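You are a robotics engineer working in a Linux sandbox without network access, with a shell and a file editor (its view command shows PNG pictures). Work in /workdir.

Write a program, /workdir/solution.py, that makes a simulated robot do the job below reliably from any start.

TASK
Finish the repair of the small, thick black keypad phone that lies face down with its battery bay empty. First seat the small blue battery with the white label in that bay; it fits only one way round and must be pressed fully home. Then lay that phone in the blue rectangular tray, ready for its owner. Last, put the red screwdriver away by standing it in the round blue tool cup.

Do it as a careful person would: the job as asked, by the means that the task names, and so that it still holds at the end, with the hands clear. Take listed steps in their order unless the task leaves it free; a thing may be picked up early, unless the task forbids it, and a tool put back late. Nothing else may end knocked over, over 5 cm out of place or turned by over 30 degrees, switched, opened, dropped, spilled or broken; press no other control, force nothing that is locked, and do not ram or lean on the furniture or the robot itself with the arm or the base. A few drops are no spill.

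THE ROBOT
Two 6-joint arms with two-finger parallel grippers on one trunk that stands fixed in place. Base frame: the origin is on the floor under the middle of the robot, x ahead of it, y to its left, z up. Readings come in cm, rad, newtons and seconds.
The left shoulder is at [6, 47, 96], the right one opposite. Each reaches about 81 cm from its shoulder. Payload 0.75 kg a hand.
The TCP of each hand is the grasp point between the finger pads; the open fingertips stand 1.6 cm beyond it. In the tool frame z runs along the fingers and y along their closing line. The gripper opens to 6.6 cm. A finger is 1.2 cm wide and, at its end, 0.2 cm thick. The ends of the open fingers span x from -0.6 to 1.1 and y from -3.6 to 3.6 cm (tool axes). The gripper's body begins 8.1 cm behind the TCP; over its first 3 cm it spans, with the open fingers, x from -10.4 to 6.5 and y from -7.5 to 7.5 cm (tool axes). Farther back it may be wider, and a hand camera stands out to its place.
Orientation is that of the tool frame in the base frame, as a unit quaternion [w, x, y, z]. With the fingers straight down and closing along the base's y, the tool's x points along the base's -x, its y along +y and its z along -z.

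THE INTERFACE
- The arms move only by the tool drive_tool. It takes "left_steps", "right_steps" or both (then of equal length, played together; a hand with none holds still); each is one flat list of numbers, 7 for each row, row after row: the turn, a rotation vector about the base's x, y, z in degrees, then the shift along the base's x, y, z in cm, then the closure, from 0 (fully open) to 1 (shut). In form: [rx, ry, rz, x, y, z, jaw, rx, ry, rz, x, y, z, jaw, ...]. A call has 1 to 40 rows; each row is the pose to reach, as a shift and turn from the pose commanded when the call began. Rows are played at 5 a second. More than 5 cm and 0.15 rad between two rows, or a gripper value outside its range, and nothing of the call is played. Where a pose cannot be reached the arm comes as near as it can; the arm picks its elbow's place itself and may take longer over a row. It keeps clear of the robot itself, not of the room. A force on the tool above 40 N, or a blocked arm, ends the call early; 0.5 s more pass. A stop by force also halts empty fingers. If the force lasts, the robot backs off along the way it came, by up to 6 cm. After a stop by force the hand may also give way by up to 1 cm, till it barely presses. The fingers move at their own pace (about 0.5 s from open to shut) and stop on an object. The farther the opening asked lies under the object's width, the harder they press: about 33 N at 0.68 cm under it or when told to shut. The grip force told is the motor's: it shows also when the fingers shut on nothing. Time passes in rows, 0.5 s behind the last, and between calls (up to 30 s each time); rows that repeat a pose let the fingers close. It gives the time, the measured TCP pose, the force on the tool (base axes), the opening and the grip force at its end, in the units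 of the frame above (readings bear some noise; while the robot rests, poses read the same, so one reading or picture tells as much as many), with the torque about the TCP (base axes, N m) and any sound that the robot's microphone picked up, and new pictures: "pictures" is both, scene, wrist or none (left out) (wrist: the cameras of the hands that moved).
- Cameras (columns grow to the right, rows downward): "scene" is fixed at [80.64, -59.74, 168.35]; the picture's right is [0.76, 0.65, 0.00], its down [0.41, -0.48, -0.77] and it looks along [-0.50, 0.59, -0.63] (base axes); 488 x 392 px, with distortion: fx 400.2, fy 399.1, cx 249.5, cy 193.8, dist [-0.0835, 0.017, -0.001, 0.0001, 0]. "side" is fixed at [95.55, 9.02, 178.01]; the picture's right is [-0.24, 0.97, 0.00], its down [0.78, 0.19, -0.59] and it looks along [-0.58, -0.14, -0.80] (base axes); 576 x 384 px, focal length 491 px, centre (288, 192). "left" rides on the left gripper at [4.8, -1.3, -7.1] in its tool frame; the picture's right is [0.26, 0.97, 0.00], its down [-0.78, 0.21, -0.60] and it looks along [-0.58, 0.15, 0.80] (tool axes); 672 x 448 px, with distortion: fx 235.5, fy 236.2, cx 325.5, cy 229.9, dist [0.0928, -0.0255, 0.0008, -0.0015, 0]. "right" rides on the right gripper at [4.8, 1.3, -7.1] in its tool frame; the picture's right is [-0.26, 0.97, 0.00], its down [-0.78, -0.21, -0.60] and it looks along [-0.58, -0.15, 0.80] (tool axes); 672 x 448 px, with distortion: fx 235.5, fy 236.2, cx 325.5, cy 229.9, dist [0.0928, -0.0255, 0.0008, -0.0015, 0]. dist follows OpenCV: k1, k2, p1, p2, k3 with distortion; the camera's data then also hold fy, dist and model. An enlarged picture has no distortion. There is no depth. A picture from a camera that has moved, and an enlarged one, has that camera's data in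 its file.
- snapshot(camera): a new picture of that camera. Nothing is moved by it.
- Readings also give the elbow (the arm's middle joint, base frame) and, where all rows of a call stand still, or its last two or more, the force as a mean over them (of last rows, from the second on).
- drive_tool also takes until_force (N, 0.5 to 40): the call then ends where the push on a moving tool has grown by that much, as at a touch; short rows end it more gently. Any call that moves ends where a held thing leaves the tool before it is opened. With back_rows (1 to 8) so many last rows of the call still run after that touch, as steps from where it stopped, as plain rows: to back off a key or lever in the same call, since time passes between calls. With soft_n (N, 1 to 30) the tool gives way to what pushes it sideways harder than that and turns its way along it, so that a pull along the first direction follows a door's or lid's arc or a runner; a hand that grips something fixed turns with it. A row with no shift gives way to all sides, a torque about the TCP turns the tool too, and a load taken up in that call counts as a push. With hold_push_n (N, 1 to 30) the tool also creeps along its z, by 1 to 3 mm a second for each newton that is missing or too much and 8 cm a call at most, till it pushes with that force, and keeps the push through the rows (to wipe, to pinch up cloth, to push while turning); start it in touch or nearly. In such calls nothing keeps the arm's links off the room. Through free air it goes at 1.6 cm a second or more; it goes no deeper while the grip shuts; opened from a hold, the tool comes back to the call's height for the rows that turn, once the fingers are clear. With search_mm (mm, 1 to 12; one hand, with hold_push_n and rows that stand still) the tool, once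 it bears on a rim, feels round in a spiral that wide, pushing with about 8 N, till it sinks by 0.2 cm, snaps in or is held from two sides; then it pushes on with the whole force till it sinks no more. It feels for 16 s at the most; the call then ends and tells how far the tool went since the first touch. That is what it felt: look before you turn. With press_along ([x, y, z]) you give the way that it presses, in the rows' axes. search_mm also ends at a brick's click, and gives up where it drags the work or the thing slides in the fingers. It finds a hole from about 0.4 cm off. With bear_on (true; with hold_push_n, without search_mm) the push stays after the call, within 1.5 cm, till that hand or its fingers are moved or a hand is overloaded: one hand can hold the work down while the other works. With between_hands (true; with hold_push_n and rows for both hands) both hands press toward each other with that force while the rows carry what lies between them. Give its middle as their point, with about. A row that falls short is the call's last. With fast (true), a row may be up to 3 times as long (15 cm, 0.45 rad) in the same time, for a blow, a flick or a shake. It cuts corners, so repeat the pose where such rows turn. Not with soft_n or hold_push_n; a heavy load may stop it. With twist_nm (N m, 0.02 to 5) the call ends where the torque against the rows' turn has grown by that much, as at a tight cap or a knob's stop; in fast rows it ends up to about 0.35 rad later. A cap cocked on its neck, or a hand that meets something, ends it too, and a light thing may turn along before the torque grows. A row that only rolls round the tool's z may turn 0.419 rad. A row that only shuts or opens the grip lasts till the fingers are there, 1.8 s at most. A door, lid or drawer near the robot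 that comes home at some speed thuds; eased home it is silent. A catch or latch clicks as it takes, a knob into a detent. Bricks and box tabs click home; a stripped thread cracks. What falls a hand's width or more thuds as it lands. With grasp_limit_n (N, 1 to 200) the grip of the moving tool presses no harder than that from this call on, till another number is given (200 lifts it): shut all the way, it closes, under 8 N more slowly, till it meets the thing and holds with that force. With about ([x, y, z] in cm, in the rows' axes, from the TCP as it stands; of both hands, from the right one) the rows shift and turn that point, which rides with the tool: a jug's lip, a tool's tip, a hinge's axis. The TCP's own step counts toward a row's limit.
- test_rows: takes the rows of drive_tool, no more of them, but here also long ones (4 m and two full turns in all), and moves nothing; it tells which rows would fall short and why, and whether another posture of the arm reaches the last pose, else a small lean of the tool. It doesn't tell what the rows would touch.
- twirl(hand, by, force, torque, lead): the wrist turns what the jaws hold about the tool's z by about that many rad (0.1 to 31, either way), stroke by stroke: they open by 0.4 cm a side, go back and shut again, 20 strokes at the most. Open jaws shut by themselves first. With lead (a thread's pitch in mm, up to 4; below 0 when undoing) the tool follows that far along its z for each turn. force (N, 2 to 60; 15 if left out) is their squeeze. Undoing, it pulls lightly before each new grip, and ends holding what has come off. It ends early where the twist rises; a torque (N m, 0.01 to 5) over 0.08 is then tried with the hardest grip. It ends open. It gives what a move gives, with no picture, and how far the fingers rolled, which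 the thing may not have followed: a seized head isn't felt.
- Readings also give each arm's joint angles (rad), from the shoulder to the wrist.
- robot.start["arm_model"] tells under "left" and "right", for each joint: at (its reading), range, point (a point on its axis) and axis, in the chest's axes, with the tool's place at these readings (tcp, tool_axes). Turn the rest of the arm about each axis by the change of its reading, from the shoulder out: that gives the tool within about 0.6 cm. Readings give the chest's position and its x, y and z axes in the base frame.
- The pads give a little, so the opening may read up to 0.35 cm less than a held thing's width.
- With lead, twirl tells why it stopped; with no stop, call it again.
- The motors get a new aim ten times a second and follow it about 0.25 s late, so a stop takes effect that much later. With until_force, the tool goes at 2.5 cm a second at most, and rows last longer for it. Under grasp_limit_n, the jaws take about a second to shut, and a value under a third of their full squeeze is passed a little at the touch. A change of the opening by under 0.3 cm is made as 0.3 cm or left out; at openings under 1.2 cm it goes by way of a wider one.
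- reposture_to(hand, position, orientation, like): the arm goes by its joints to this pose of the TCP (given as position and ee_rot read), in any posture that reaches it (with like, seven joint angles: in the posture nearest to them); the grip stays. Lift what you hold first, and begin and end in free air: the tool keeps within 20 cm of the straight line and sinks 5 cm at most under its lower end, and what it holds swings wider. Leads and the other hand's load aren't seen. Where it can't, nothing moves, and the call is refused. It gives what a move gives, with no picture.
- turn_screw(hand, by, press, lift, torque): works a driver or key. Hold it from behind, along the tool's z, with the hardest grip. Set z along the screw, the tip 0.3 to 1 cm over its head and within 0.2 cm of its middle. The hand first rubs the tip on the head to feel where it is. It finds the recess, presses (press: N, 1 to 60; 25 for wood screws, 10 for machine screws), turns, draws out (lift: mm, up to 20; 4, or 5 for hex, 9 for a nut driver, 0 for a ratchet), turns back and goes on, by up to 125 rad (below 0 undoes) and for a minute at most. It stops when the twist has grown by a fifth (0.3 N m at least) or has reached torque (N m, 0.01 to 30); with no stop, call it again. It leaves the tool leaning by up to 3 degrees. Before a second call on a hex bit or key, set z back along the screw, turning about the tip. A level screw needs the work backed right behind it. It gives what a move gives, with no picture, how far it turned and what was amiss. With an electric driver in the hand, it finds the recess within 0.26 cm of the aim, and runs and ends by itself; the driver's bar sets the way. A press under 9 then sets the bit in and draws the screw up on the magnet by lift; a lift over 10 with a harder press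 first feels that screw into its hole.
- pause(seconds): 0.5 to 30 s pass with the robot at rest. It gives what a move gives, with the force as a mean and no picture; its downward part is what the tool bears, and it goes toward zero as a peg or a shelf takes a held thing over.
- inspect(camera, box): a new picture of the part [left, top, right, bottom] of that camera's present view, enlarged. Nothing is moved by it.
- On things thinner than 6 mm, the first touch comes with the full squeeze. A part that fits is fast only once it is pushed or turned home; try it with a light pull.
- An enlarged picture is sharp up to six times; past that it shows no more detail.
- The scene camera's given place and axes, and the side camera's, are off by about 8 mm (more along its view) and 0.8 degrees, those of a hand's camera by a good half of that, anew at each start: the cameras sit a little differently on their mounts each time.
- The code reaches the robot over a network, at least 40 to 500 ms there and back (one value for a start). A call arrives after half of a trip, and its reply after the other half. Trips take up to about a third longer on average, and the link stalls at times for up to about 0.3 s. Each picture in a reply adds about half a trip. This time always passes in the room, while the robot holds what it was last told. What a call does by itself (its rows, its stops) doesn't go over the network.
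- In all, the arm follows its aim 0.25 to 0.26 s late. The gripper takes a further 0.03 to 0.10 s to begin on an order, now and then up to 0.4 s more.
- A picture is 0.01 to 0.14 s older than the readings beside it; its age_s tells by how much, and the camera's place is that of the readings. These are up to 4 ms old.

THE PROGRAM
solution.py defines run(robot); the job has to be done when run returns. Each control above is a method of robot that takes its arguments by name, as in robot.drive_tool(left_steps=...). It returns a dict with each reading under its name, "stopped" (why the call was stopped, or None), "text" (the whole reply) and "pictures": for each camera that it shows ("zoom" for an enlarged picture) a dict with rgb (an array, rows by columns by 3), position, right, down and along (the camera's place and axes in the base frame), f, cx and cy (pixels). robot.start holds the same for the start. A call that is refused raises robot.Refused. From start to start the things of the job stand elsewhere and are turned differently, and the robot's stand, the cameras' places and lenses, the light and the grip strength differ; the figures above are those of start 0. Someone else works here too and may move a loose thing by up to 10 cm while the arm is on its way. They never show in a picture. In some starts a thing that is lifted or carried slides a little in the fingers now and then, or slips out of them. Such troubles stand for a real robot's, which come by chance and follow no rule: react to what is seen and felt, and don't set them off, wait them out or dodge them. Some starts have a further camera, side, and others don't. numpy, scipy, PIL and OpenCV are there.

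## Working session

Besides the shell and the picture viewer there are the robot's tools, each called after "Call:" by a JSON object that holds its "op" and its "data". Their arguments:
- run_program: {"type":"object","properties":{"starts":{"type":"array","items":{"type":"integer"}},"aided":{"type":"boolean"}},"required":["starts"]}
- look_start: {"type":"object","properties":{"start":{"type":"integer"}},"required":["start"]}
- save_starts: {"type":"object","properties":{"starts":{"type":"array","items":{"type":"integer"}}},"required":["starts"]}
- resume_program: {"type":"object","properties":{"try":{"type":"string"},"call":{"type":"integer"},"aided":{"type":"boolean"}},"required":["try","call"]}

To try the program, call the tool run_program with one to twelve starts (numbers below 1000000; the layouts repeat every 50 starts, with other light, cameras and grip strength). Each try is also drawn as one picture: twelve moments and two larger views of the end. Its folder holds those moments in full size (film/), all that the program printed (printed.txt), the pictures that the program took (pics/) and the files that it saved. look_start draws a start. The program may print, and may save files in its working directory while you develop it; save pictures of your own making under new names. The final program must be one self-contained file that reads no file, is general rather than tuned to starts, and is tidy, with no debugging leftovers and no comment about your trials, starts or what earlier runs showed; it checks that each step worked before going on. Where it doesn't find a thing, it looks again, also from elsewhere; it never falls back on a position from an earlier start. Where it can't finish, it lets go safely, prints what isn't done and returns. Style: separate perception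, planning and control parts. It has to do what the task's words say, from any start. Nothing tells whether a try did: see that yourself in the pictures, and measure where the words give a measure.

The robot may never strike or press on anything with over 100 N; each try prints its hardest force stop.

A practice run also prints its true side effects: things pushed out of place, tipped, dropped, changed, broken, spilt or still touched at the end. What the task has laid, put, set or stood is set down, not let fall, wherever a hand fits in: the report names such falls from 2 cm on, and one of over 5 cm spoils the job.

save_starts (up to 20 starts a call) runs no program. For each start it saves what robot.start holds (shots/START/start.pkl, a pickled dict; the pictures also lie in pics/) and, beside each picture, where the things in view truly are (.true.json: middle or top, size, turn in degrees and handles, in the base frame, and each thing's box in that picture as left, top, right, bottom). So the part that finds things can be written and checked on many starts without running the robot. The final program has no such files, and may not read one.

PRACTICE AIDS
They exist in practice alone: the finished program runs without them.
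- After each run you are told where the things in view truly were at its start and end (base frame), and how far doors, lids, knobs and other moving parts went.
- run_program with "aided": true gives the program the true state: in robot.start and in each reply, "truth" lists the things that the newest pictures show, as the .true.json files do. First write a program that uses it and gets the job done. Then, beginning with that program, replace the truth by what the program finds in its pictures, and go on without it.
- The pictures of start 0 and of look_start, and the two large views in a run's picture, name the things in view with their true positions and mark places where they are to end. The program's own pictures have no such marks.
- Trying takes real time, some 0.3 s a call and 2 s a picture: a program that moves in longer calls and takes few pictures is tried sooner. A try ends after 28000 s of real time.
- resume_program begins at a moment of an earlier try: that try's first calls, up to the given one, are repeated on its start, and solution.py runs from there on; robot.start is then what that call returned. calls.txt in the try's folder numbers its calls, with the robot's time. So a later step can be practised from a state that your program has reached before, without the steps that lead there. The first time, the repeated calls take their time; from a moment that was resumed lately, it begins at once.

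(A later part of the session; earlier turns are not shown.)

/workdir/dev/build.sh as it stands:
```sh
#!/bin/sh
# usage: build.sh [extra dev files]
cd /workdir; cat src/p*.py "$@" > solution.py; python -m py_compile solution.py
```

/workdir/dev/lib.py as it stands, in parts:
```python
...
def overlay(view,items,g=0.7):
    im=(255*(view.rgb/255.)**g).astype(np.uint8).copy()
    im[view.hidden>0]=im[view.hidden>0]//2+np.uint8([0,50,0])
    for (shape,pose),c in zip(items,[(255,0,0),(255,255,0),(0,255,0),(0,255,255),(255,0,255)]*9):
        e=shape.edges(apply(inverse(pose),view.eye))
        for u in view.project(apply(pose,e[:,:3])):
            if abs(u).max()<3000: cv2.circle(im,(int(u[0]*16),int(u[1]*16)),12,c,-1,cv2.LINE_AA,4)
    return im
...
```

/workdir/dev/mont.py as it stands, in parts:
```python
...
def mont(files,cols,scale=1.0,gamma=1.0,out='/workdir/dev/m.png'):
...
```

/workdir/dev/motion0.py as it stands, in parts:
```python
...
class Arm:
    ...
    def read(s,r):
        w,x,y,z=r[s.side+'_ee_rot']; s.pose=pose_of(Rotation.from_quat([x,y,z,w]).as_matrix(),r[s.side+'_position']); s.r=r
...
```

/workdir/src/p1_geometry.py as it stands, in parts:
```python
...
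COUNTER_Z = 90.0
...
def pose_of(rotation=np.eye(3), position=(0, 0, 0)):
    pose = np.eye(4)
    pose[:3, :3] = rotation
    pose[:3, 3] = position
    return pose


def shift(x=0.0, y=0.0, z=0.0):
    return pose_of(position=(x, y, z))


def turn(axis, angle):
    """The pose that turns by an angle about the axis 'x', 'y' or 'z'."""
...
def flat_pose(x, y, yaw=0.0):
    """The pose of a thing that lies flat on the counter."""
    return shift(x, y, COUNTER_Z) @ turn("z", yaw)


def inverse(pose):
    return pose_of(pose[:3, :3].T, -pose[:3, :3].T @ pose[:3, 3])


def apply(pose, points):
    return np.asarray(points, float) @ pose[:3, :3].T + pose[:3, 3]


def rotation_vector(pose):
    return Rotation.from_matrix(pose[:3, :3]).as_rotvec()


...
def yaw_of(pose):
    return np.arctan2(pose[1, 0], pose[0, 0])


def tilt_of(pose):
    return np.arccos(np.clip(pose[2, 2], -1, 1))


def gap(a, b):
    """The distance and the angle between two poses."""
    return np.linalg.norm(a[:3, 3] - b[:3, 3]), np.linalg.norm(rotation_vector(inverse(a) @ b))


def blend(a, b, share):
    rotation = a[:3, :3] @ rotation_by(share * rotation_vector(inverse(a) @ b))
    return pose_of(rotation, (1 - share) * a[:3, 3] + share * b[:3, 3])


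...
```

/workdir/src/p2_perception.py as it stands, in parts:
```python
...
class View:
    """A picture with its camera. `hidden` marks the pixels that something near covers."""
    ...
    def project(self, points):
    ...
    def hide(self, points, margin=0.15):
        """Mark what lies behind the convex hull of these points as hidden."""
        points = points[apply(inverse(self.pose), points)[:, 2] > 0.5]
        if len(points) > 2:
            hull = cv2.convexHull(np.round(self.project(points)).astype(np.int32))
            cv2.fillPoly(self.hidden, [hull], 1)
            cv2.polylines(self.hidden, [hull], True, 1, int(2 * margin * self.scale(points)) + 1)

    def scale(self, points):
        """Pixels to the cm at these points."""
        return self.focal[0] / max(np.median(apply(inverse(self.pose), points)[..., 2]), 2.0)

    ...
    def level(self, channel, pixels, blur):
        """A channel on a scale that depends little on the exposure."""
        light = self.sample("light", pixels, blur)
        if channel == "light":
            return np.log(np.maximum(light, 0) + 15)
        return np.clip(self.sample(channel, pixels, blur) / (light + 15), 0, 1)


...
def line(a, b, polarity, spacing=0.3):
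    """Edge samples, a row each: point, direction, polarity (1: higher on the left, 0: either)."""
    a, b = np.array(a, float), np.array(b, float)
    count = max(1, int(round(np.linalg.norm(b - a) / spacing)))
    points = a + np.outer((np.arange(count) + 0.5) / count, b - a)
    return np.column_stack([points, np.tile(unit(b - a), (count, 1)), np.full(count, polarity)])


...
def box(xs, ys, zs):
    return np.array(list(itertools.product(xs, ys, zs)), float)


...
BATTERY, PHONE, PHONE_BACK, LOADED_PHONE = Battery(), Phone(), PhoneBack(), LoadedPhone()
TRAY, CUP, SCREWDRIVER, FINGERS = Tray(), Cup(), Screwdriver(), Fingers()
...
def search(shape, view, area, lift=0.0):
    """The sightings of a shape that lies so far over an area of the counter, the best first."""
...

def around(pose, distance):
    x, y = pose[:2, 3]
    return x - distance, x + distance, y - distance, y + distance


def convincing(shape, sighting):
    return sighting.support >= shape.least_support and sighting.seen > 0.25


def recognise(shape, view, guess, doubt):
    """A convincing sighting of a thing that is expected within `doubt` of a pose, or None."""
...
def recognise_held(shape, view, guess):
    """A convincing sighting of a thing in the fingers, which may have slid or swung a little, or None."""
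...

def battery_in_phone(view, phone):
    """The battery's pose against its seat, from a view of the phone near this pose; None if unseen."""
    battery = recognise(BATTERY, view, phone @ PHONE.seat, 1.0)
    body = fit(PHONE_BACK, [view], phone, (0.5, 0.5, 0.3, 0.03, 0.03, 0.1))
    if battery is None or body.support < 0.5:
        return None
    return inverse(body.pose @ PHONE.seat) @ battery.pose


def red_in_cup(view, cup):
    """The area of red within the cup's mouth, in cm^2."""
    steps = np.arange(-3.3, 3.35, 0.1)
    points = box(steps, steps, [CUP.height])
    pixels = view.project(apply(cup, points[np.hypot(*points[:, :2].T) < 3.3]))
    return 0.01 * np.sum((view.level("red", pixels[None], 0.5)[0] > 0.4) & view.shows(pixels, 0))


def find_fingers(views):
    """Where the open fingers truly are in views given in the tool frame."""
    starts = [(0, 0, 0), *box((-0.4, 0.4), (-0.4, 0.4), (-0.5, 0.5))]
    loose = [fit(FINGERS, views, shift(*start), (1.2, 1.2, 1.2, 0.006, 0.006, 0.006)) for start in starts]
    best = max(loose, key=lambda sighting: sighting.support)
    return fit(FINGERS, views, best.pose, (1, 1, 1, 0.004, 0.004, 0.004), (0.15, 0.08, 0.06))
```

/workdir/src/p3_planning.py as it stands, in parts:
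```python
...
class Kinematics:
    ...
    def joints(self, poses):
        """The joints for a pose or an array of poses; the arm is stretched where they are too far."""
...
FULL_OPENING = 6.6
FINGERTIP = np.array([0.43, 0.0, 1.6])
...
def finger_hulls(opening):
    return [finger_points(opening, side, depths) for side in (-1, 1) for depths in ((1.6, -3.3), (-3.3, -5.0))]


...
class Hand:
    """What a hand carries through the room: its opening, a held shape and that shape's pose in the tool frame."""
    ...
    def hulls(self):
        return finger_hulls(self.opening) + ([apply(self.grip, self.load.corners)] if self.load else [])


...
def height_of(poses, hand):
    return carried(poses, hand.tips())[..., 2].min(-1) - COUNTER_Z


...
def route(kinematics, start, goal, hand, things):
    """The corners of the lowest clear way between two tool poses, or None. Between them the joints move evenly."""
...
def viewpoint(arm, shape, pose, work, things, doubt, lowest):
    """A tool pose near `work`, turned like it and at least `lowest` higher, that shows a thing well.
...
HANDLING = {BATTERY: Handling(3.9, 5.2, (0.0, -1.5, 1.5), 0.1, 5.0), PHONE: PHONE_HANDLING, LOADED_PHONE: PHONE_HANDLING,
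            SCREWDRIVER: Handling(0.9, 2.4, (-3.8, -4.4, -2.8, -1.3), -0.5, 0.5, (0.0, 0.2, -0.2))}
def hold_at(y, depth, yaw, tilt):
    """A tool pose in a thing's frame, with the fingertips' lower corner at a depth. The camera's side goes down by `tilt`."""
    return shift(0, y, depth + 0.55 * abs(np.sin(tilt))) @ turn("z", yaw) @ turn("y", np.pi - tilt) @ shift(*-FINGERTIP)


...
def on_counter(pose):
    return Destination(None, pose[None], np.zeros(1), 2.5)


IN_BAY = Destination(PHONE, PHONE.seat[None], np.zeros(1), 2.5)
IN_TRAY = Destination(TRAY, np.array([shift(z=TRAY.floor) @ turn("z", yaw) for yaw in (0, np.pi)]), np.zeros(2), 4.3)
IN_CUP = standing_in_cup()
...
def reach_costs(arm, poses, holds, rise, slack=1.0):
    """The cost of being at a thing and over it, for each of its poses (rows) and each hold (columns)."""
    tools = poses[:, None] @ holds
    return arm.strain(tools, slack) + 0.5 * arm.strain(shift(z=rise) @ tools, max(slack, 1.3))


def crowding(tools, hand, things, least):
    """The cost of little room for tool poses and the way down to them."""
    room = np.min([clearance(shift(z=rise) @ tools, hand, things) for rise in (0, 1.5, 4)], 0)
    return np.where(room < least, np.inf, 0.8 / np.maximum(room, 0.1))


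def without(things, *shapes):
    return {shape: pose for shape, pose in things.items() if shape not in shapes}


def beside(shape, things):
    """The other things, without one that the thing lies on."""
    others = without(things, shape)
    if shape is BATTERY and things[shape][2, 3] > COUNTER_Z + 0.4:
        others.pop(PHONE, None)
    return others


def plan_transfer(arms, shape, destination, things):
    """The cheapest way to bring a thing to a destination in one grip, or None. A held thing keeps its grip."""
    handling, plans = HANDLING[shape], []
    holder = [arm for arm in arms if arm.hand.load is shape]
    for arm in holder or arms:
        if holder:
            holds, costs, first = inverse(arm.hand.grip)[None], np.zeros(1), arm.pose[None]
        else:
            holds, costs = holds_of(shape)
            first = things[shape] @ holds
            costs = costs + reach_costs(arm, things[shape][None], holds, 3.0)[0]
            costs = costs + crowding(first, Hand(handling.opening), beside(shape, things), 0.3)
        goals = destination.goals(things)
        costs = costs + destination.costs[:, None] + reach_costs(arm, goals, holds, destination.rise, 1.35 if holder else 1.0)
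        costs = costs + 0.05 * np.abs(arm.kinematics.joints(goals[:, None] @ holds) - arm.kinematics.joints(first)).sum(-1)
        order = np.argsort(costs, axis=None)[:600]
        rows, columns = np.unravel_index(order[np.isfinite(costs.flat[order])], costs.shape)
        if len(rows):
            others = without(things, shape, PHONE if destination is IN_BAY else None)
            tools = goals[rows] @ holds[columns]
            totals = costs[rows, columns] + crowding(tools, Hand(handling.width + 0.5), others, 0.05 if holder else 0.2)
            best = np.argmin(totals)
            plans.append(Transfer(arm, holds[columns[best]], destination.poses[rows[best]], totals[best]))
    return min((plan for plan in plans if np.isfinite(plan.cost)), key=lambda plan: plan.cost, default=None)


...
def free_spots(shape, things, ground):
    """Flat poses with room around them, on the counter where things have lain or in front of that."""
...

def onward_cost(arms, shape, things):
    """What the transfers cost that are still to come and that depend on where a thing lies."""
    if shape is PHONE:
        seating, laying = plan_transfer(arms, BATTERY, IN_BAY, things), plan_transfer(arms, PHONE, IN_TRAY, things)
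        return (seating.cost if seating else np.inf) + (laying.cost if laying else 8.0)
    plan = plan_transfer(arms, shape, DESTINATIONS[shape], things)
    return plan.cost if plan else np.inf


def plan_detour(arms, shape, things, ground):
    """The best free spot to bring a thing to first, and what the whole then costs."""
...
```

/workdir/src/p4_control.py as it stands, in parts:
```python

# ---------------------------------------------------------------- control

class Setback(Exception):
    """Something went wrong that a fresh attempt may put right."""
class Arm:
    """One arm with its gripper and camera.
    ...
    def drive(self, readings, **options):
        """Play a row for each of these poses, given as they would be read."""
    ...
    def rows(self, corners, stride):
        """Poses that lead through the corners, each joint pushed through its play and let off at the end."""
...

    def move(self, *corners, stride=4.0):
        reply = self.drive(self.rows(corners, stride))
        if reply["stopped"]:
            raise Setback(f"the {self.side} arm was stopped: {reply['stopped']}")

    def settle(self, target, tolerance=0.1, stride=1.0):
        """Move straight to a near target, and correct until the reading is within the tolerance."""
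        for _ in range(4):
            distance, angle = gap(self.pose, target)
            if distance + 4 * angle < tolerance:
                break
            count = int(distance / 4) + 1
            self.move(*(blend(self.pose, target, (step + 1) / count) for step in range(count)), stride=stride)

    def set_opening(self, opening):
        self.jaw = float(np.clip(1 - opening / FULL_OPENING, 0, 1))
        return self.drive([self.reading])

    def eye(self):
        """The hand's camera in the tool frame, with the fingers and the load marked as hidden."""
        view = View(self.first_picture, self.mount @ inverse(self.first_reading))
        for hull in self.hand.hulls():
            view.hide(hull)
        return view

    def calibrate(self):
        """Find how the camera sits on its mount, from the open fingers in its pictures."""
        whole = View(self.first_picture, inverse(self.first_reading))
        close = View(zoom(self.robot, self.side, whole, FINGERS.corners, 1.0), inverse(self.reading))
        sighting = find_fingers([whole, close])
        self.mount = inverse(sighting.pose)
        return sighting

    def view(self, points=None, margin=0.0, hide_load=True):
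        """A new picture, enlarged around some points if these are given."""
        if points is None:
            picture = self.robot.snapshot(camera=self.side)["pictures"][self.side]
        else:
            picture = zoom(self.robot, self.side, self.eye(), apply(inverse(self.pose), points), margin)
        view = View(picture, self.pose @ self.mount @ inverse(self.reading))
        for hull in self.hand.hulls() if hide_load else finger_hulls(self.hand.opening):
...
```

```bash
cd /workdir; python - <<'E'
p='src/p4_control.py'; s=open(p).read()
s=s.replace("# ---------------------------------------------------------------- control\n","# ---------------------------------------------------------------- control: the arms\n")
a=s.index('    def move('); 
s=s[:a]+'''    def move(self, *corners, stride=4.0):
        reply = self.drive(self.rows(corners, stride))
        if self.hand.load and self.hand.opening < 0.5 * HANDLING[self.hand.load].width:
            raise Setback(f"the {self.hand.load.name} slipped out of the fingers")
        if reply["stopped"]:
            raise Setback(f"the {self.side} arm was stopped: {reply['stopped']}")

    def slide(self, target, stride=1.5):
        """Move along a straight line."""
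        count = int(gap(self.pose, target)[0] / 5) + 1
        self.move(*(blend(self.pose, target, (step + 1) / count) for step in range(count)), stride=stride)

    def settle(self, target, tolerance=0.1):
        """Move straight to a near target, and correct until the reading is within the tolerance."""
        for _ in range(4):
            distance, angle = gap(self.pose, target)
            if distance + 4 * angle < tolerance:
                break
            self.slide(target)

    def travel(self, target, things):
        corners = route(self.kinematics, self.pose, target, self.hand, things)
        if corners is None:
            raise Setback(f"the {self.side} hand has no clear way")
        self.move(*corners, stride=3.0 if self.hand.load else 4.0)

    def set_opening(self, opening):
        self.jaw = float(np.clip(1 - opening / FULL_OPENING, 0, 1))
        self.drive([self.reading] * 2)

    def press(self, force):
        """Press straight down for some seconds; tells whether a snap was heard."""
        reply = self.drive([self.reading] * 15, hold_push_n=force, press_along=[0, 0, -1])
        return any(sound in reply["text"].partition("heard:")[2] for sound in ("snap", "click"))

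    def eye(self):
        """The hand's camera in the tool frame, with the fingers and the load marked as hidden."""
        view = View(self.first_picture, self.mount @ inverse(self.first_reading))
        for hull in self.hand.hulls():
            view.hide(hull)
        return view

    def calibrate(self):
        """Find how the camera sits on its mount, from the open fingers before two backgrounds."""
        first = View(self.first_picture, inverse(self.first_reading))
        sighting = find_fingers([first, View(zoom(self.robot, self.side, first, FINGERS.corners, 1.0), inverse(self.reading))])
        self.mount = inverse(sighting.pose)
        return sighting.support > 0.5

    def view(self, points=None, margin=0.0):
        """A new picture with the fingers marked as hidden, enlarged around some points if these are given."""
        if points is None:
            picture = self.robot.snapshot(camera=self.side)["pictures"][self.side]
        else:
            picture = zoom(self.robot, self.side, self.eye(), apply(inverse(self.pose), points), margin)
        view = View(picture, self.pose @ self.mount @ inverse(self.reading))
        for hull in finger_hulls(self.hand.opening):
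            view.hide(apply(self.pose, hull))
        return view


def zoom(robot, camera, view, points, margin):
    """An enlarged picture of what a camera's view shows of some points and a margin around them."""
    pixels, pad = view.project(points), margin * view.scale(points)
    low = np.clip(pixels.min(0) - pad, 0, view.size - 60)
    high = np.clip(pixels.max(0) + pad, low + 60, view.size)
    return robot.inspect(camera=camera, box=[int(value) for value in (*low, *high)])["pictures"]["zoom"]


# ---------------------------------------------------------------- control: looking

class FixedCamera:
    """A camera in the room. Its error is measured against the hands' cameras."""

    def __init__(self, robot, name):
        self.robot, self.name = robot, name
        self.error = np.zeros(3)

    def view(self, points=None, margin=0.0):
        correction = shift(*-self.error)
        if points is None:
            return View(self.robot.snapshot(camera=self.name)["pictures"][self.name], correction)
        whole = View(self.robot.start["pictures"][self.name], correction)
        return View(zoom(self.robot, self.name, whole, points, margin), correction)


class Lookout:
    """Keeps the things' poses as the cameras show them."""
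    area = (22, 72, -44, 44)
    tiles = ((24, 64, -38, 2), (24, 64, -18, 22), (24, 64, 2, 42))

    def __init__(self, robot):
        self.cameras = [FixedCamera(robot, name) for name in ("side", "scene") if name in robot.start["pictures"]]
        self.things = {}
        self.seen_by = {}
        self.ground = []

    def put(self, shape, pose, camera=None):
        """Note a thing's pose, and the fixed camera that it stems from."""
        self.things[shape] = shift(*pose[:3, 3]) if shape is CUP else pose
        self.seen_by.pop(shape, None)
        if camera:
            self.seen_by[shape] = (camera, pose[:3, 3].copy())
            self.things[shape] = laid_flat(shape, self.things[shape])
        if shape is not CUP:
            self.ground.extend(apply(pose, shape.corners)[:, :2])

    def find(self, shapes):
        """Search the fixed cameras' pictures, first whole and then in parts; gives the shapes not found."""
        missing = list(shapes)
        for area, camera in itertools.product((self.area, *self.tiles), self.cameras):
            if missing:
                view = camera.view(None if area is self.area else box(area[:2], area[2:], [COUNTER_Z]))
                missing = [shape for shape in missing if not self.verify(camera, shape, search(shape, view, area))]
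        return missing

    def verify(self, camera, shape, candidates):
        """Note the first of some likely sightings that an enlarged picture bears out."""
        for candidate in candidates[:2]:
            if candidate.support > 0.65 * shape.least_support:
                view = camera.view(apply(candidate.pose, shape.corners), 3.0)
                sighting = recognise(shape, view, candidate.pose, 2.0)
                if sighting:
                    self.put(shape, sighting.pose, camera)
                    return True
        return False

    def watch(self, shapes):
        """Check with a fixed camera whether tall things still stand where they did; gives those that have moved."""
        moved, unseen = [], list(shapes)
        for camera in self.cameras:
            view = camera.view() if unseen else None
            for shape in list(unseen):
                sightings = [sighting for sighting in search(shape, view, around(self.things[shape], 13)) if convincing(shape, sighting)]
                if sightings:
                    unseen.remove(shape)
                    if apart(sightings[0].pose, self.things[shape]) > 2.5 and self.verify(camera, shape, sightings):
                        moved.append(shape)
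        return moved

    def look(self, arm, shape, doubt):
        """Sight a thing with a hand's camera, and with it the hand's load; tells whether it was seen."""
        guess, load = self.things[shape], arm.hand.load
        points = apply(guess, shape.corners)
        if load and doubt < 1:
            points = np.vstack([points, apply(arm.pose @ arm.hand.grip, load.corners)])
        view = arm.view(points, doubt + 0.4)
        if load and doubt < 1:
            self.measure_grip(arm, view)
        sighting = recognise(shape, self.covered(view, arm, shape), guess, doubt)
        if sighting:
            self.accept(arm, shape, sighting.pose)
        return sighting is not None

    def look_around(self, arm, shape, area):
        """Search all of a hand camera's picture for a thing, also on top of other things."""
        view = self.covered(arm.view(), arm, shape)
        for lift in (0.0, 1.4):
            for candidate in search(shape, view, area, lift)[:2]:
                if candidate.support > 0.65 * shape.least_support:
                    close = self.covered(arm.view(apply(candidate.pose, shape.corners), 1.5), arm, shape)
                    sighting = recognise(shape, close, candidate.pose, 2.0)
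                    if sighting:
                        self.put(shape, sighting.pose)
                        return True
        return False

    def covered(self, view, arm, shape):
        """The view with what the hand's load covers marked as hidden, and a battery that lies on the phone."""
        if arm.hand.load:
            view.hide(apply(arm.pose @ arm.hand.grip, arm.hand.load.corners))
        if shape is PHONE and BATTERY in self.things:
            view.hide(apply(self.things[BATTERY], BATTERY.corners))
        return view

    def measure_grip(self, arm, view=None):
        """Measure how the load lies in the hand; tells whether it was seen."""
        load, expected = arm.hand.load, arm.pose @ arm.hand.grip
        sighting = recognise_held(load, view or arm.view(apply(expected, load.corners), 1.0), expected)
        if sighting:
            arm.hand.grip = inverse(arm.pose) @ sighting.pose
        return sighting is not None

    def accept(self, arm, shape, seen):
        """Note a hand camera's sighting, and learn from it the errors of the arm and of the fixed camera."""
        known, height = self.things[shape], COUNTER_Z + shape.rest_height
        unmoved = apart(seen, known) < 3.5 and (shape is CUP or abs(turned(seen, known)) < 0.17)
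        if abs(seen[2, 3] - height) < 1.0 and tilt_of(seen) < 0.13:
            seen = arm.level(seen, height, yaw_of(known) if unmoved and shape is not CUP else None)
        camera, position = self.seen_by.get(shape, (None, None))
        self.put(shape, seen)
        if camera and unmoved:
            error = position - seen[:3, 3]
            camera.error += error
            for other, (source, position) in list(self.seen_by.items()):
                if source is camera:
                    self.put(other, pose_of(self.things[other][:3, :3], position - error), camera)
'''
open(p,'w').write(s)
p='src/p1_geometry.py'; s=open(p).read()
s=s.replace('''def blend(''','''def apart(a, b):
    """The distance between two poses as seen from above."""
    return np.linalg.norm((a - b)[:2, 3])


def turned(a, b):
    """The angle between two poses as seen from above."""
    return (yaw_of(a) - yaw_of(b) + np.pi) % (2 * np.pi) - np.pi


def blend(''')
open(p,'w').write(s)
p='src/p2_perception.py'; s=open(p).read()
s=s.replace('''def around(''','''def laid_flat(shape, pose):
    return flat_pose(*pose[:2, 3], yaw_of(pose)) @ shift(z=shape.rest_height)


def around(''')
open(p,'w').write(s)
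E
cat > src/p5_job.py <<'E'


# ---------------------------------------------------------------- control: handling things

class Worker:
    """Finds, picks up and sets down things with the two arms."""

    def __init__(self, robot):
        self.arms = [Arm(robot, side) for side in ("left", "right")]
        self.lookout = Lookout(robot)
        self.things = self.lookout.things

    def holder(self, shape):
        return next((arm for arm in self.arms if arm.hand.load is shape), None)

    def obstacles(self, arm):
        return without(self.things, arm.hand.load)

    def park(self, arm):
        """Take an empty hand up and aside, out of the cameras' and the other arm's way."""
        target = shift(25, 0.87 * arm.kinematics.shoulder[1], COUNTER_Z + 23) @ turn("y", np.pi)
        if not arm.hand.load and gap(arm.pose, target)[0] > 4:
            arm.travel(target, self.obstacles(arm))

    def engage(self, arm):
        for other in self.arms:
            if other is not arm:
                self.park(other)

    def get_ready(self):
        for arm in self.arms:
            self.park(arm)
            for sideways in (0, 6, -6):
                arm.settle(shift(y=sideways) @ arm.pose, 2.0)
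                if arm.calibrate():
                    break

    def find(self, shapes):
        """Find things anywhere: with the fixed cameras, again with the hands aside, then with the hands' cameras."""
        missing = self.lookout.find(shapes)
        if missing:
            for arm in self.arms:
                self.park(arm)
            missing = self.lookout.find(missing)
        for arm in self.arms:
            for x, y in ((32, 0.6), (32, 0.2), (42, 0.3), (44, 0.65)):
                if missing and not any(other.hand.load for other in self.arms):
                    self.engage(arm)
                    arm.set_opening(FULL_OPENING)
                    arm.travel(shift(x, y * arm.kinematics.shoulder[1], COUNTER_Z + 20) @ turn("y", np.pi - 0.2), self.things)
                    missing = [shape for shape in missing if not self.lookout.look_around(arm, shape, self.lookout.area)]
        if missing:
            raise Setback("cannot find the " + " and the ".join(shape.name for shape in missing))

    def examine(self, arm, shape, work, doubt, lowest):
        """Look at a thing from near a tool pose given in its frame. A thing that has gone is found again."""
        before = self.things[shape]
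        pose = viewpoint(arm, shape, before, before @ work, self.obstacles(arm), doubt, lowest)
        if pose is None:
            raise Setback(f"no place from which to see the {shape.name}")
        arm.travel(pose, self.obstacles(arm))
        self.sight(arm, shape, doubt)

    def sight(self, arm, shape, doubt):
        before = self.things[shape]
        if not self.lookout.look(arm, shape, doubt):
            if not self.lookout.look_around(arm, shape, around(before, 13)):
                self.rise(arm, 3.0)
                self.find([shape])
            raise Setback(f"the {shape.name} was not where it was expected")
        if apart(self.things[shape], before) > 3.5 or shape is not CUP and abs(turned(self.things[shape], before)) > 0.25:
            raise Setback(f"the {shape.name} has moved")

    def rise(self, arm, height):
        arm.slide(shift(z=height) @ arm.pose)

    def watch_tall_things(self):
        moved = self.lookout.watch([shape for shape in (CUP, TRAY) if shape in self.things])
        if moved:
            raise Setback(f"the {moved[0].name} has moved")

    def pick_up(self, shape, destination):
        """Grip a thing in a way that also reaches the destination, and lift it."""
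        handling, plan = HANDLING[shape], self.plan(shape, destination)
        arm, over = plan.arm, np.ptp(shape.corners[:, 2]) + 0.4
        self.engage(arm)
        arm.set_opening(FULL_OPENING)
        self.examine(arm, shape, plan.hold, 2.0, over + 2.5)
        self.watch_tall_things()
        hold = self.plan(shape, destination, [arm], plan).hold
        arm.set_opening(max(handling.opening, 4.5))
        self.examine(arm, shape, hold, 0.4, over)
        arm.set_opening(handling.opening)
        arm.settle(shift(z=over) @ self.things[shape] @ hold, 0.25)
        arm.settle(self.things[shape] @ hold)
        if shape is not SCREWDRIVER:
            self.sight(arm, shape, 0.3)
            arm.settle(self.things[shape] @ hold, 0.13)
        arm.set_opening(0.0)
        if abs(arm.hand.opening - handling.width + 0.1) > 0.45:
            raise Setback(f"the grip missed the {shape.name}")
        arm.hand.load, arm.hand.grip = shape, inverse(arm.pose) @ self.things[shape]
        self.rise(arm, 2.0)
        self.lookout.measure_grip(arm)

    def plan(self, shape, destination, arms=None, first=None):
        plan = plan_transfer(arms or self.arms, shape, destination, self.things, first)
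        if plan is None:
            raise Setback(f"no grip brings the {shape.name} there")
        return plan

    def let_go(self, arm, spare):
        """Open the fingers by so much, and note where the load is."""
        load, pose = arm.hand.load, arm.pose @ arm.hand.grip
        arm.hand.load = None
        arm.set_opening(HANDLING[load].width + spare)
        self.lookout.put(load, pose)

    def put_on_counter(self, arm, spot):
        shape = arm.hand.load
        arm.travel(shift(z=2.0) @ spot @ inverse(arm.hand.grip), self.obstacles(arm))
        self.lookout.measure_grip(arm)
        arm.settle(shift(z=0.6) @ spot @ inverse(arm.hand.grip), 0.3)
        arm.settle(shift(z=0.05) @ spot @ inverse(arm.hand.grip), 0.2)
        self.let_go(arm, 1.4)
        self.lookout.put(shape, laid_flat(shape, self.things[shape]))
        self.rise(arm, 3.0)

    def move_within_reach(self, shape):
        """Bring a thing to a better spot first, if what is to be done with it is hard or impossible where it lies."""
        direct = onward_cost(self.arms, shape, self.things)
        if direct > 4.0:
            spot, cost = plan_detour(self.arms, shape, self.things, self.lookout.ground)
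            if cost + 1.0 < direct:
                self.pick_up(shape, on_counter(spot))
                self.put_on_counter(self.holder(shape), spot)

    def take(self, shape, destination):
        """The arm that holds a thing so that it reaches the destination; the thing is picked up or gripped anew if need be."""
        arm = self.holder(shape)
        if arm and plan_transfer([arm], shape, destination, self.things) is None:
            self.put_down(arm)
        if not self.holder(shape):
            if shape is not BATTERY:
                self.move_within_reach(shape)
            self.pick_up(shape, destination)
        return self.holder(shape)

    def put_down(self, arm):
        """Lay a hand's load on the nearest free spot."""
        spot = nearest_spot(arm, self.things, self.lookout.ground)
        if spot is None:
            raise Setback(f"no free spot for the {arm.hand.load.name}")
        self.put_on_counter(arm, spot)

    def recover(self):
        """After a setback: note what has slipped out of a hand, and take empty hands off the things."""
        for arm in self.arms:
            load = arm.hand.load
            if load and arm.hand.opening < 0.5 * HANDLING[load].width:
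                self.lookout.put(load, laid_flat(load, arm.pose @ arm.hand.grip))
                arm.hand.load = None
            elif not load and arm.jaw == 1.0:
                arm.set_opening(min(arm.hand.opening + 1.0, FULL_OPENING))
            if height_of(arm.pose, arm.hand) < 2.0:
                self.rise(arm, 3.0)


# ---------------------------------------------------------------- the job

class Repair:
    """The three steps. Each starts from whatever state it finds and returns only once its result has been seen."""

    def __init__(self, robot):
        self.worker = Worker(robot)
        self.lookout, self.things = self.worker.lookout, self.worker.things

    def survey(self):
        self.worker.get_ready()
        self.worker.find([shape for shape in (BATTERY, PHONE, TRAY, CUP, SCREWDRIVER) if shape not in self.things])

    def seat_battery(self):
        worker = self.worker
        if worker.holder(PHONE):
            worker.put_down(worker.holder(PHONE))
        if worker.holder(BATTERY) or not in_bay(inverse(self.things[PHONE] @ PHONE.seat) @ self.things[BATTERY]):
            if worker.holder(BATTERY) and plan_transfer(worker.arms, BATTERY, IN_BAY, self.things) is None:
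                worker.put_down(worker.holder(BATTERY))
            if not worker.holder(BATTERY):
                worker.move_within_reach(PHONE)
            self.lay_in_bay(worker.take(BATTERY, IN_BAY))
        self.press_home()
        self.lookout.put(LOADED_PHONE, self.things.pop(PHONE))
        del self.things[BATTERY]

    def lay_in_bay(self, arm):
        worker = self.worker

        def over_bay(rise):
            """The tool's pose with the battery over its seat and the fingertips so far over the rim."""
            tool = self.things[PHONE] @ PHONE.seat @ inverse(arm.hand.grip)
            return shift(z=PHONE.rim + rise - height_of(tool, Hand(arm.hand.opening))) @ tool

        worker.examine(arm, PHONE, PHONE.seat @ inverse(arm.hand.grip), 2.0, 3.0)
        worker.plan(BATTERY, IN_BAY)
        worker.examine(arm, PHONE, PHONE.seat @ inverse(arm.hand.grip), 0.4, 1.5)
        arm.settle(over_bay(0.7), 0.2)
        for rise in (0.5, 0.12, 0.12, 0.12):
            arm.settle(over_bay(rise))
            worker.sight(arm, PHONE, 0.2)
            distance, angle = gap(arm.pose, over_bay(0.12))
            if distance + 3 * angle < 0.13:
                break
        if apart(arm.pose, over_bay(0.12)) > 0.2:
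            raise Setback("the battery cannot be brought over the bay")
        worker.let_go(arm, 1.2)
        worker.rise(arm, 2.0)

    def inspect_bay(self, arm, work):
        """The battery's pose against its seat."""
        arm.set_opening(FULL_OPENING)
        self.worker.examine(arm, LOADED_PHONE, work, 0.8, 2.0)

    def press_home(self):
        """Press the battery with the fingertips, harder each time, until it is seen to be home."""
        worker = self.worker
        arm, hold = plan_press(worker.arms, self.things)
        worker.engage(arm)
        for force in (None, 8, 16, 24, 30):
            if force:
                arm.set_opening(1.0)
                arm.settle(shift(z=0.4) @ self.things[PHONE] @ hold, 0.2)
                heard = arm.press(force)
                worker.rise(arm, 2.0)
            else:
                heard = False
            arm.set_opening(FULL_OPENING)
            pose = viewpoint(arm, PHONE_BACK, self.things[PHONE], self.things[PHONE] @ hold, self.things, 0.6, 2.0)
            arm.travel(self.things[PHONE] @ hold @ shift(z=-3) if pose is None else pose, self.things)
            offset = self.lookout.look_in_bay(arm)
            if offset is None:
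                worker.find([BATTERY, PHONE])
                raise Setback("the battery is not seen in the phone")
            if not in_bay(offset):
                raise Setback("the battery lies askew")
            if force and is_home(offset, heard):
                return
        raise Setback("the battery does not go home")

    def lay_phone(self):
        worker = self.worker
        if worker.holder(LOADED_PHONE) or not in_tray(self.things):
            arm = worker.take(LOADED_PHONE, IN_TRAY)
            goal = worker.plan(LOADED_PHONE, IN_TRAY).goal
            worker.examine(arm, TRAY, goal @ inverse(arm.hand.grip), 2.0, IN_TRAY.rise + 1.0)
            goal = worker.plan(LOADED_PHONE, IN_TRAY).goal
            worker.examine(arm, TRAY, goal @ inverse(arm.hand.grip), 0.4, IN_TRAY.rise)
            goal = self.things[TRAY] @ goal @ inverse(arm.hand.grip)
            arm.settle(shift(z=IN_TRAY.rise - 0.3) @ goal, 0.2)
            arm.settle(shift(z=2.0) @ goal, 0.3)
            arm.settle(shift(z=0.1) @ goal, 0.2)
            worker.let_go(arm, 0.5)
            worker.rise(arm, IN_TRAY.rise + 0.5)
        arm = min(worker.arms, key=lambda arm: apart(arm.pose, self.things[TRAY]))
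        arm.set_opening(FULL_OPENING)
        worker.examine(arm, LOADED_PHONE, inverse(self.things[LOADED_PHONE]) @ arm.pose, 1.0, 1.0)
        worker.sight(arm, TRAY, 1.0)
        if not in_tray(self.things):
            raise Setback("the phone does not lie in the tray")

    def stand_screwdriver(self):
        worker = self.worker
        arm = worker.take(SCREWDRIVER, IN_CUP)
        goal = worker.plan(SCREWDRIVER, IN_CUP).goal
        worker.examine(arm, CUP, goal @ inverse(arm.hand.grip), 2.0, 2.0)
        self.lookout.measure_grip(arm)
        goal = self.things[CUP] @ worker.plan(SCREWDRIVER, IN_CUP).goal @ inverse(arm.hand.grip)
        arm.travel(shift(z=IN_CUP.rise) @ goal, worker.obstacles(arm))
        arm.settle(shift(z=IN_CUP.rise) @ goal, 0.5)
        worker.watch_tall_things()
        arm.settle(shift(z=2.0) @ goal, 0.5)
        arm.settle(goal, 0.3)
        worker.let_go(arm, 3.0)
        arm.slide(shift(z=1.5) @ arm.pose @ shift(z=-6))
        arm.set_opening(FULL_OPENING)
        worker.examine(arm, CUP, inverse(self.things[CUP]) @ arm.pose, 1.0, 1.0)
        if red_in_cup(arm.view(apply(self.things[CUP], CUP.corners), 1.0), self.things[CUP]) < 0.8:
            worker.find([SCREWDRIVER])
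            raise Setback("the screwdriver is not in the cup")

    def clear_hands(self):
        for arm in self.worker.arms:
            if arm.hand.load:
                self.worker.put_down(arm)
            self.worker.park(arm)


def persist(robot, worker, step, attempts):
    """Run a step, and again after each setback; gives the last setback if it never succeeds."""
    trouble = None
    for _ in range(attempts):
        try:
            if trouble:
                worker.recover()
            step()
            return None
        except (Setback, robot.Refused) as setback:
            print("setback:", setback)
            trouble = setback
    return trouble


def run(robot):
    repair = Repair(robot)
    steps = [("finding the things", repair.survey, 2), ("seating the battery", repair.seat_battery, 10),
             ("laying the phone in the tray", repair.lay_phone, 10),
             ("standing the screwdriver in the cup", repair.stand_screwdriver, 10)]
    for index, (name, step, attempts) in enumerate(steps):
        trouble = persist(robot, repair.worker, step, attempts)
        if trouble:
            print("Not done:", ", ".join(name for name, _, _ in steps[index:]) + ";", trouble)
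            break
    else:
        print("Done: the battery is home, the phone lies in the tray and the screwdriver stands in the cup.")
    if persist(robot, repair.worker, repair.clear_hands, 3):
        print("Not done: taking the hands clear.")
E
python - <<'E'
p='/workdir/src/p5_job.py'; s=open(p).read()
a=s.index('    def inspect_bay'); b=s.index('    def press_home')
s=s[:a]+s[b:]
open(p,'w').write(s)
p='/workdir/src/p4_control.py'; s=open(p).read()
s=s.replace('''    def covered(''','''    def look_in_bay(self, arm):
        """Sight the phone and the battery on it in one picture; gives the battery's pose against its seat, or None."""
        view = arm.view(apply(self.things[PHONE], PHONE.corners), 1.5)
        both = recognise(LOADED_PHONE, view, self.things[PHONE], 1.0)
        phone = recognise(PHONE_BACK, view, both.pose if both else self.things[PHONE], 0.3)
        battery = phone and recognise(BATTERY, view, phone.pose @ PHONE.seat, 1.0)
        if not battery:
            return None
        relative = inverse(phone.pose) @ battery.pose
        self.accept(arm, PHONE, phone.pose)
        self.put(BATTERY, self.things[PHONE] @ relative)
        return inverse(PHONE.seat) @ relative

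    def covered(''')
open(p,'w').write(s)
p='/workdir/src/p2_perception.py'; s=open(p).read()
a=s.index('def battery_in_phone'); b=s.index('def red_in_cup')
s=s[:a]+'''def in_bay(offset):
    """Whether a battery at this pose against its seat lies within the bay, ready to be pressed."""
    return np.linalg.norm(offset[:2, 3]) < 0.25 and abs(turned(offset, np.eye(4))) < 0.07 and offset[2, 3] < 0.33


def is_home(offset, snap_heard):
    return offset[2, 3] < (0.08 if snap_heard else 0.04) and tilt_of(offset) < 0.03


def in_tray(things):
    """Whether the phone lies flat on the tray's floor."""
    pose = inverse(things[TRAY]) @ things[LOADED_PHONE]
    return abs(pose[0, 3]) < 3.0 and abs(pose[1, 3]) < 1.6 and pose[2, 3] < 1.0 and tilt_of(pose) < 0.1


'''+s[b:]
open(p,'w').write(s)
p='/workdir/src/p3_planning.py'; s=open(p).read()
s=s.replace('''def plan_transfer(arms, shape, destination, things):
    """The cheapest way to bring a thing to a destination in one grip, or None. A held thing keeps its grip."""
''','''def plan_transfer(arms, shape, destination, things, former=None):
    """The cheapest way to bring a thing to a destination in one grip, or None.

    A held thing keeps its grip, and holds like that of a former plan are preferred.
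    """
''')
s=s.replace('''            costs = costs + crowding(first, Hand(handling.opening), beside(shape, things), 0.3)
''','''            costs = costs + crowding(first, Hand(handling.opening), beside(shape, things), 0.3)
            if former:
                costs = costs + [2 * gap(hold, former.hold)[1] for hold in holds]
''')
s=s.replace('''def onward_cost(''','''def nearest_spot(arm, things, ground):
    """A free spot near a hand where it can lay its load down, or None."""
    spots, costs = free_spots(arm.hand.load, things, ground)
    tools = spots @ inverse(arm.hand.grip)
    costs = costs + reach_costs(arm, spots, inverse(arm.hand.grip)[None], 2.5, 1.2)[:, 0]
    costs = costs + 0.3 * np.abs(arm.kinematics.joints(tools) - arm.kinematics.joints(arm.pose)) @ (8, 8, 4, 2, 2, 1)
    order = np.argsort(costs)[:300]
    costs = costs[order] + crowding(tools[order], Hand(), without(things, arm.hand.load), 0.5)
    return spots[order[np.argmin(costs)]] if np.isfinite(costs).any() else None


def plan_press(arms, things):
    """The arm and the tool's pose in the phone's frame for pressing on the battery's middle, as upright as may be."""
    choices = list(itertools.product(np.radians(np.arange(0, 360, 30)), np.radians(np.arange(-24, 31, 6))))
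    holds = PHONE.seat @ np.array([hold_at(0, BATTERY.top + 0.1, yaw, tilt) for yaw, tilt in choices])
    tools, plans = things[PHONE] @ holds, []
    for arm in arms:
        costs = [5 * tilt ** 2 + 0.5 * abs(np.cos(yaw)) + 0.03 * gap(tool, arm.pose)[0] + 0.3 * gap(tool, arm.pose)[1]
                 for (yaw, tilt), tool in zip(choices, tools)]
        costs = costs + reach_costs(arm, things[PHONE][None], holds, 3.0, 1.3)[0]
        costs = costs + crowding(tools, Hand(), without(things, PHONE, BATTERY), 0.3)
        plans.append((costs.min(), arm, holds[np.argmin(costs)]))
    return min(plans, key=lambda plan: plan[0])[1:]


def onward_cost(''')
open(p,'w').write(s)
E
cat > dev/tail.py <<'E'


import pickle, time, sys, traceback
np.set_printoptions(suppress=True,precision=2,linewidth=170)
LOG=open('log.txt','w'); CLK=[0.0,0]; TRUTH={}
def log(*a): print('%3d %6.1f'%(CLK[1],CLK[0]),*a,file=LOG,flush=True)
NAMES={'battery':'blue battery','phone':'keypad phone','phone with its battery':'keypad phone','tray':'blue parts tray','cup':'blue tool cup','screwdriver':'red screwdriver'}
def P6(p): return np.r_[p[:3,3],np.degrees(rotation_vector(p))]
def terr(shape,p):
    t=TRUTH.get(NAMES[shape.name])
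    if not t: return ''
    return 'TRUE err (%.1f %.1f %.1f) foot %.1f'%(p[0,3]-t['centre'][0],p[1,3]-t['centre'][1],(np.degrees(yaw_of(p))-t['yaw']+180)%360-180,t['foot_top_z'][0])
COUNT=[0]
def keep(view,items,tag):
    COUNT[0]+=1; n='v%03d_%s'%(COUNT[0],tag)
    pickle.dump((cv2.imencode('.png',np.uint8(view.rgb))[1],{k:(v if k!='hidden' else cv2.imencode('.png',v)[1]) for k,v in view.__dict__.items() if k not in('rgb','_images')},[(type(s).__name__,p) for s,p in items],dict(TRUTH)),open(n+'.pkl','wb'))
    return n
class Spy:
    def __init__(s,robot): s.robot=robot; s.start=robot.start; s.Refused=robot.Refused; TRUTH.update({t['name']:t for t in robot.start.get('truth',[])})
    def __getattr__(s,n):
        def f(**kw):
            CLK[1]+=1
            r=getattr(s.robot,n)(**kw); CLK[0]=r.get('clock',CLK[0])
            TRUTH.update({t['name']:t for t in r.get('truth',[])})
            if r.get('stopped'): log('STOPPED',r['stopped'])
            if 'heard:' in r['text']: log('HEARD',r['text'].partition('heard:')[2].split('\n')[0])
            for side in ('left','right'):
                f=r.get(side+'_wrist_force')
                if f is not None and side+'_steps' in kw and abs(f[2])>11: log('FORCE',side,f)
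            return r
        return f
def wrap(owner,name,after):
    f=globals()[name] if owner is None else getattr(owner,name)
    def g(*a,**k):
        r=f(*a,**k); after(r,*a,**k); return r
    if owner is None: globals()[name]=g
    else: setattr(owner,name,g)
def _rec(r,shape,view,guess,doubt):
    n=keep(view,[(shape,r.pose if r else guess),(shape,guess)],type(shape).__name__[:6]+('' if r else '_FAIL'))
    log(n,'doubt',doubt,*(('sup %.2f seen %.2f'%(r.support,r.seen),'delta',P6(inverse(guess)@r.pose),terr(shape,r.pose)) if r else ()))
wrap(None,'recognise',_rec)
def _held(r,shape,view,guess):
    n=keep(view,[(shape,r.pose if r else guess),(shape,guess)],'held'+('' if r else '_FAIL'))
    log(n,*(('sup %.2f seen %.2f'%(r.support,r.seen),'delta',P6(inverse(guess)@r.pose)) if r else ()))
wrap(None,'recognise_held',_held)
wrap(None,'find_fingers',lambda r,v:log('fingers %.2f'%r.support,P6(r.pose)))
wrap(None,'red_in_cup',lambda r,v,c:log(keep(v,[(CUP,c)],'red'),'red',r))
wrap(None,'viewpoint',lambda r,arm,shape,pose,work,*a:log('  viewpoint',shape.name,None if r is None else (r-work)[:3,3]))
wrap(None,'plan_detour',lambda r,*a:log('detour',None if r[0] is None else P6(r[0]),r[1]))
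wrap(Arm,'level',lambda r,arm,*a:log('  lean',arm.side,np.degrees(Rotation.from_matrix(arm.lean).as_rotvec()),'dz %.2f'%arm.offset[2]))
wrap(Arm,'settle',lambda r,arm,t,*a:log('  settle',(arm.pose-t)[:3,3],'%.1f'%np.degrees(gap(arm.pose,t)[1]),'h %.2f'%height_of(arm.pose,arm.hand)))
wrap(Arm,'travel',lambda r,arm,t,*a:log('  travel',arm.side,t[:3,3],'err',(arm.pose-t)[:3,3],'%.1f'%np.degrees(gap(arm.pose,t)[1]),'q',arm.kinematics.joints(arm.reading)))
wrap(Arm,'set_opening',lambda r,arm,o:log('  GRIP',arm.hand.opening) if o==0 else None)
wrap(Arm,'press',lambda r,arm,f:log('PRESS',f,r))
wrap(Lookout,'look_in_bay',lambda r,*a:log('BAY',None if r is None else P6(r)))
wrap(Lookout,'watch',lambda r,*a:log('  watch',[s.name for s in r]))
wrap(Worker,'let_go',lambda r,*a:log('LET GO'))
wrap(Worker,'plan',lambda r,w,shape,*a:log('PLAN',shape.name,r.arm.side,'cost %.1f'%r.cost,'y %.1f tilt %.0f roll %.0f'%(apply(r.hold,FINGERTIP)[1],-np.degrees(np.arcsin(r.hold[2,0])),np.degrees(np.arcsin(r.hold[2,1]))),'cam %+d'%np.sign(r.hold[1,0]),'goal tilt %.0f'%np.degrees(np.arccos(-(r.goal@r.hold)[2,2]))))
_print=print
def print(*a,**k):
    if not k: log('>>>',*a); _print('%.0f'%CLK[0],*a)
    else: _print(*a,**k)
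_run=run
def run(robot):
    try: _run(Spy(robot))
    except Exception: log(traceback.format_exc()); raise
E
cat >> dev/lib.py <<'E'
SH={type(s).__name__:s for s in (BATTERY,PHONE,PHONE_BACK,LOADED_PHONE,TRAY,CUP,SCREWDRIVER)}
def loadv(f):
    rgb,d,items,tr=pickle.load(open(f,'rb')); v=View.__new__(View); v.__dict__.update(d); v.rgb=np.float32(cv2.imdecode(rgb,-1)); v.hidden=cv2.imdecode(v.hidden,-1); v._images={}; v.truth=tr
    return v,[(SH[n],p) for n,p in items]
E
cat > dev/sv.py <<'E'
# sv.py RUNPREFIX cols scale n1 n2 ... | pattern
from lib import *
run=glob.glob('/workdir/runs/%s*'%sys.argv[1])[0]; ims=[]
for a in sys.argv[4:]:
    if '-' in a: lo,hi=map(int,a.split('-')); fs=sum([glob.glob(run+'/v%03d_*.pkl'%i) for i in range(lo,hi+1)],[])
    else: fs=sorted(glob.glob(run+('/v%03d_*.pkl'%int(a) if a.isdigit() else '/v*%s*.pkl'%a)))
    for f in fs:
        v,it=loadv(f); im=overlay(v,it[:1]); cv2.putText(im,os.path.basename(f)[:-4],(5,25),0,0.9,(255,255,0),2); ims.append(im)
mont(ims,int(sys.argv[2]),float(sys.argv[3]))
E
dev/build.sh dev/tail.py; df -h /workdir | tail -1
```

```text
/dev/vda        252G  1.9G   80G   3% /
```

Call:
{"op": "run_program", "data": {"starts": [8], "aided": true}}

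```text
start 8: the program ran to its end; ended at 252 s after 144 calls; force stops 0; side effects: none; picture: runs/014_start8/film.png
truly, at the start (base frame, cm): keypad phone middle [34.3, -3.2, 90.7], turned -123.0 degrees; blue parts tray middle [36.2, 23.6, 91.7], turned -30.0 degrees; red screwdriver middle [50.3, 7.6, 90.5], turned -101.0 degrees; blue tool cup middle [61.1, 7.5, 94.3], turned -90.0 degrees; swivel cap middle [44.7, 8.7, 90.6], turned to -0.0 degrees (shut 0.0, open 360.0); blue battery middle [44.0, -18.0, 90.3], turned -90.0 degrees; phone battery middle [59.2, -7.1, 90.7], turned -36.0 degrees; opened phone middle [59.9, -6.1, 90.8], turned -36.0 degrees; red work mat top [61.3, -17.3, 90.3], turned -90.0 degrees; silver middle frame middle [54.6, 31.2, 90.3], turned -2.0 degrees; plum 6.5 inch screen guard middle [60.0, -26.4, 90.0], turned -77.0 degrees
truly, at the end (base frame, cm): keypad phone middle [36.4, 23.5, 91.1], turned -31.0 degrees; blue parts tray middle [36.2, 23.6, 91.7], turned -30.0 degrees; red screwdriver middle [60.9, 7.5, 94.9], turned -163.0 degrees; blue tool cup middle [61.0, 7.7, 94.3], turned -87.0 degrees; blue battery middle [35.6, 22.2, 91.5], turned -31.0 degrees; silver middle frame middle [54.6, 31.2, 90.3], turned -2.0 degrees; old screen middle [61.1, -36.5, 90.1], turned -91.0 degrees; white glue tube middle [62.0, -36.2, 91.4], turned -78.0 degrees; plum 6.5 inch screen guard middle [60.0, -26.4, 90.0], turned -77.0 degrees
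truly, parts that move: swivel cap turns from 0 (shut) to 360 (open) degrees: -0 at the start, -0 to -0 on the way, -0 at the end; power button slides from 0 (shut) to 1 (open) mm: -0 at the start, -0 to -0 on the way, -0 at the end; swivel cap turns from 0 (shut) to 360 (open) degrees: -0 at the start, -0 to 0.1 on the way, 0.1 at the end; swivel cap turns from 0 (shut) to 360 (open) degrees: 0 at the start, 0 to 0 on the way, 0 at the end; tweezers leg turns from 0 (shut) to 3 (open) degrees: 3 at the start, 3 to 3 on the way, 3 at the end; swivel cap turns from 0 (shut) to 360 (open) degrees: -0.1 at the start, -0.1 to -0.1 on the way, -0.1 at the end; swivel cap turns from 0 (shut) to 360 (open) degrees: -0.1 at the start, -0.1 to -0.1 on the way, -0.1 at the end; swivel cap turns from 0 (shut) to 360 (open) degrees: -0.1 at the start, -0.1 to -0.1 on the way, -0.1 at the end
50 setback: the battery slipped out of the fingers
244 Done: the battery is home, the phone lies in the tray and the screwdriver stands in the cup.
```

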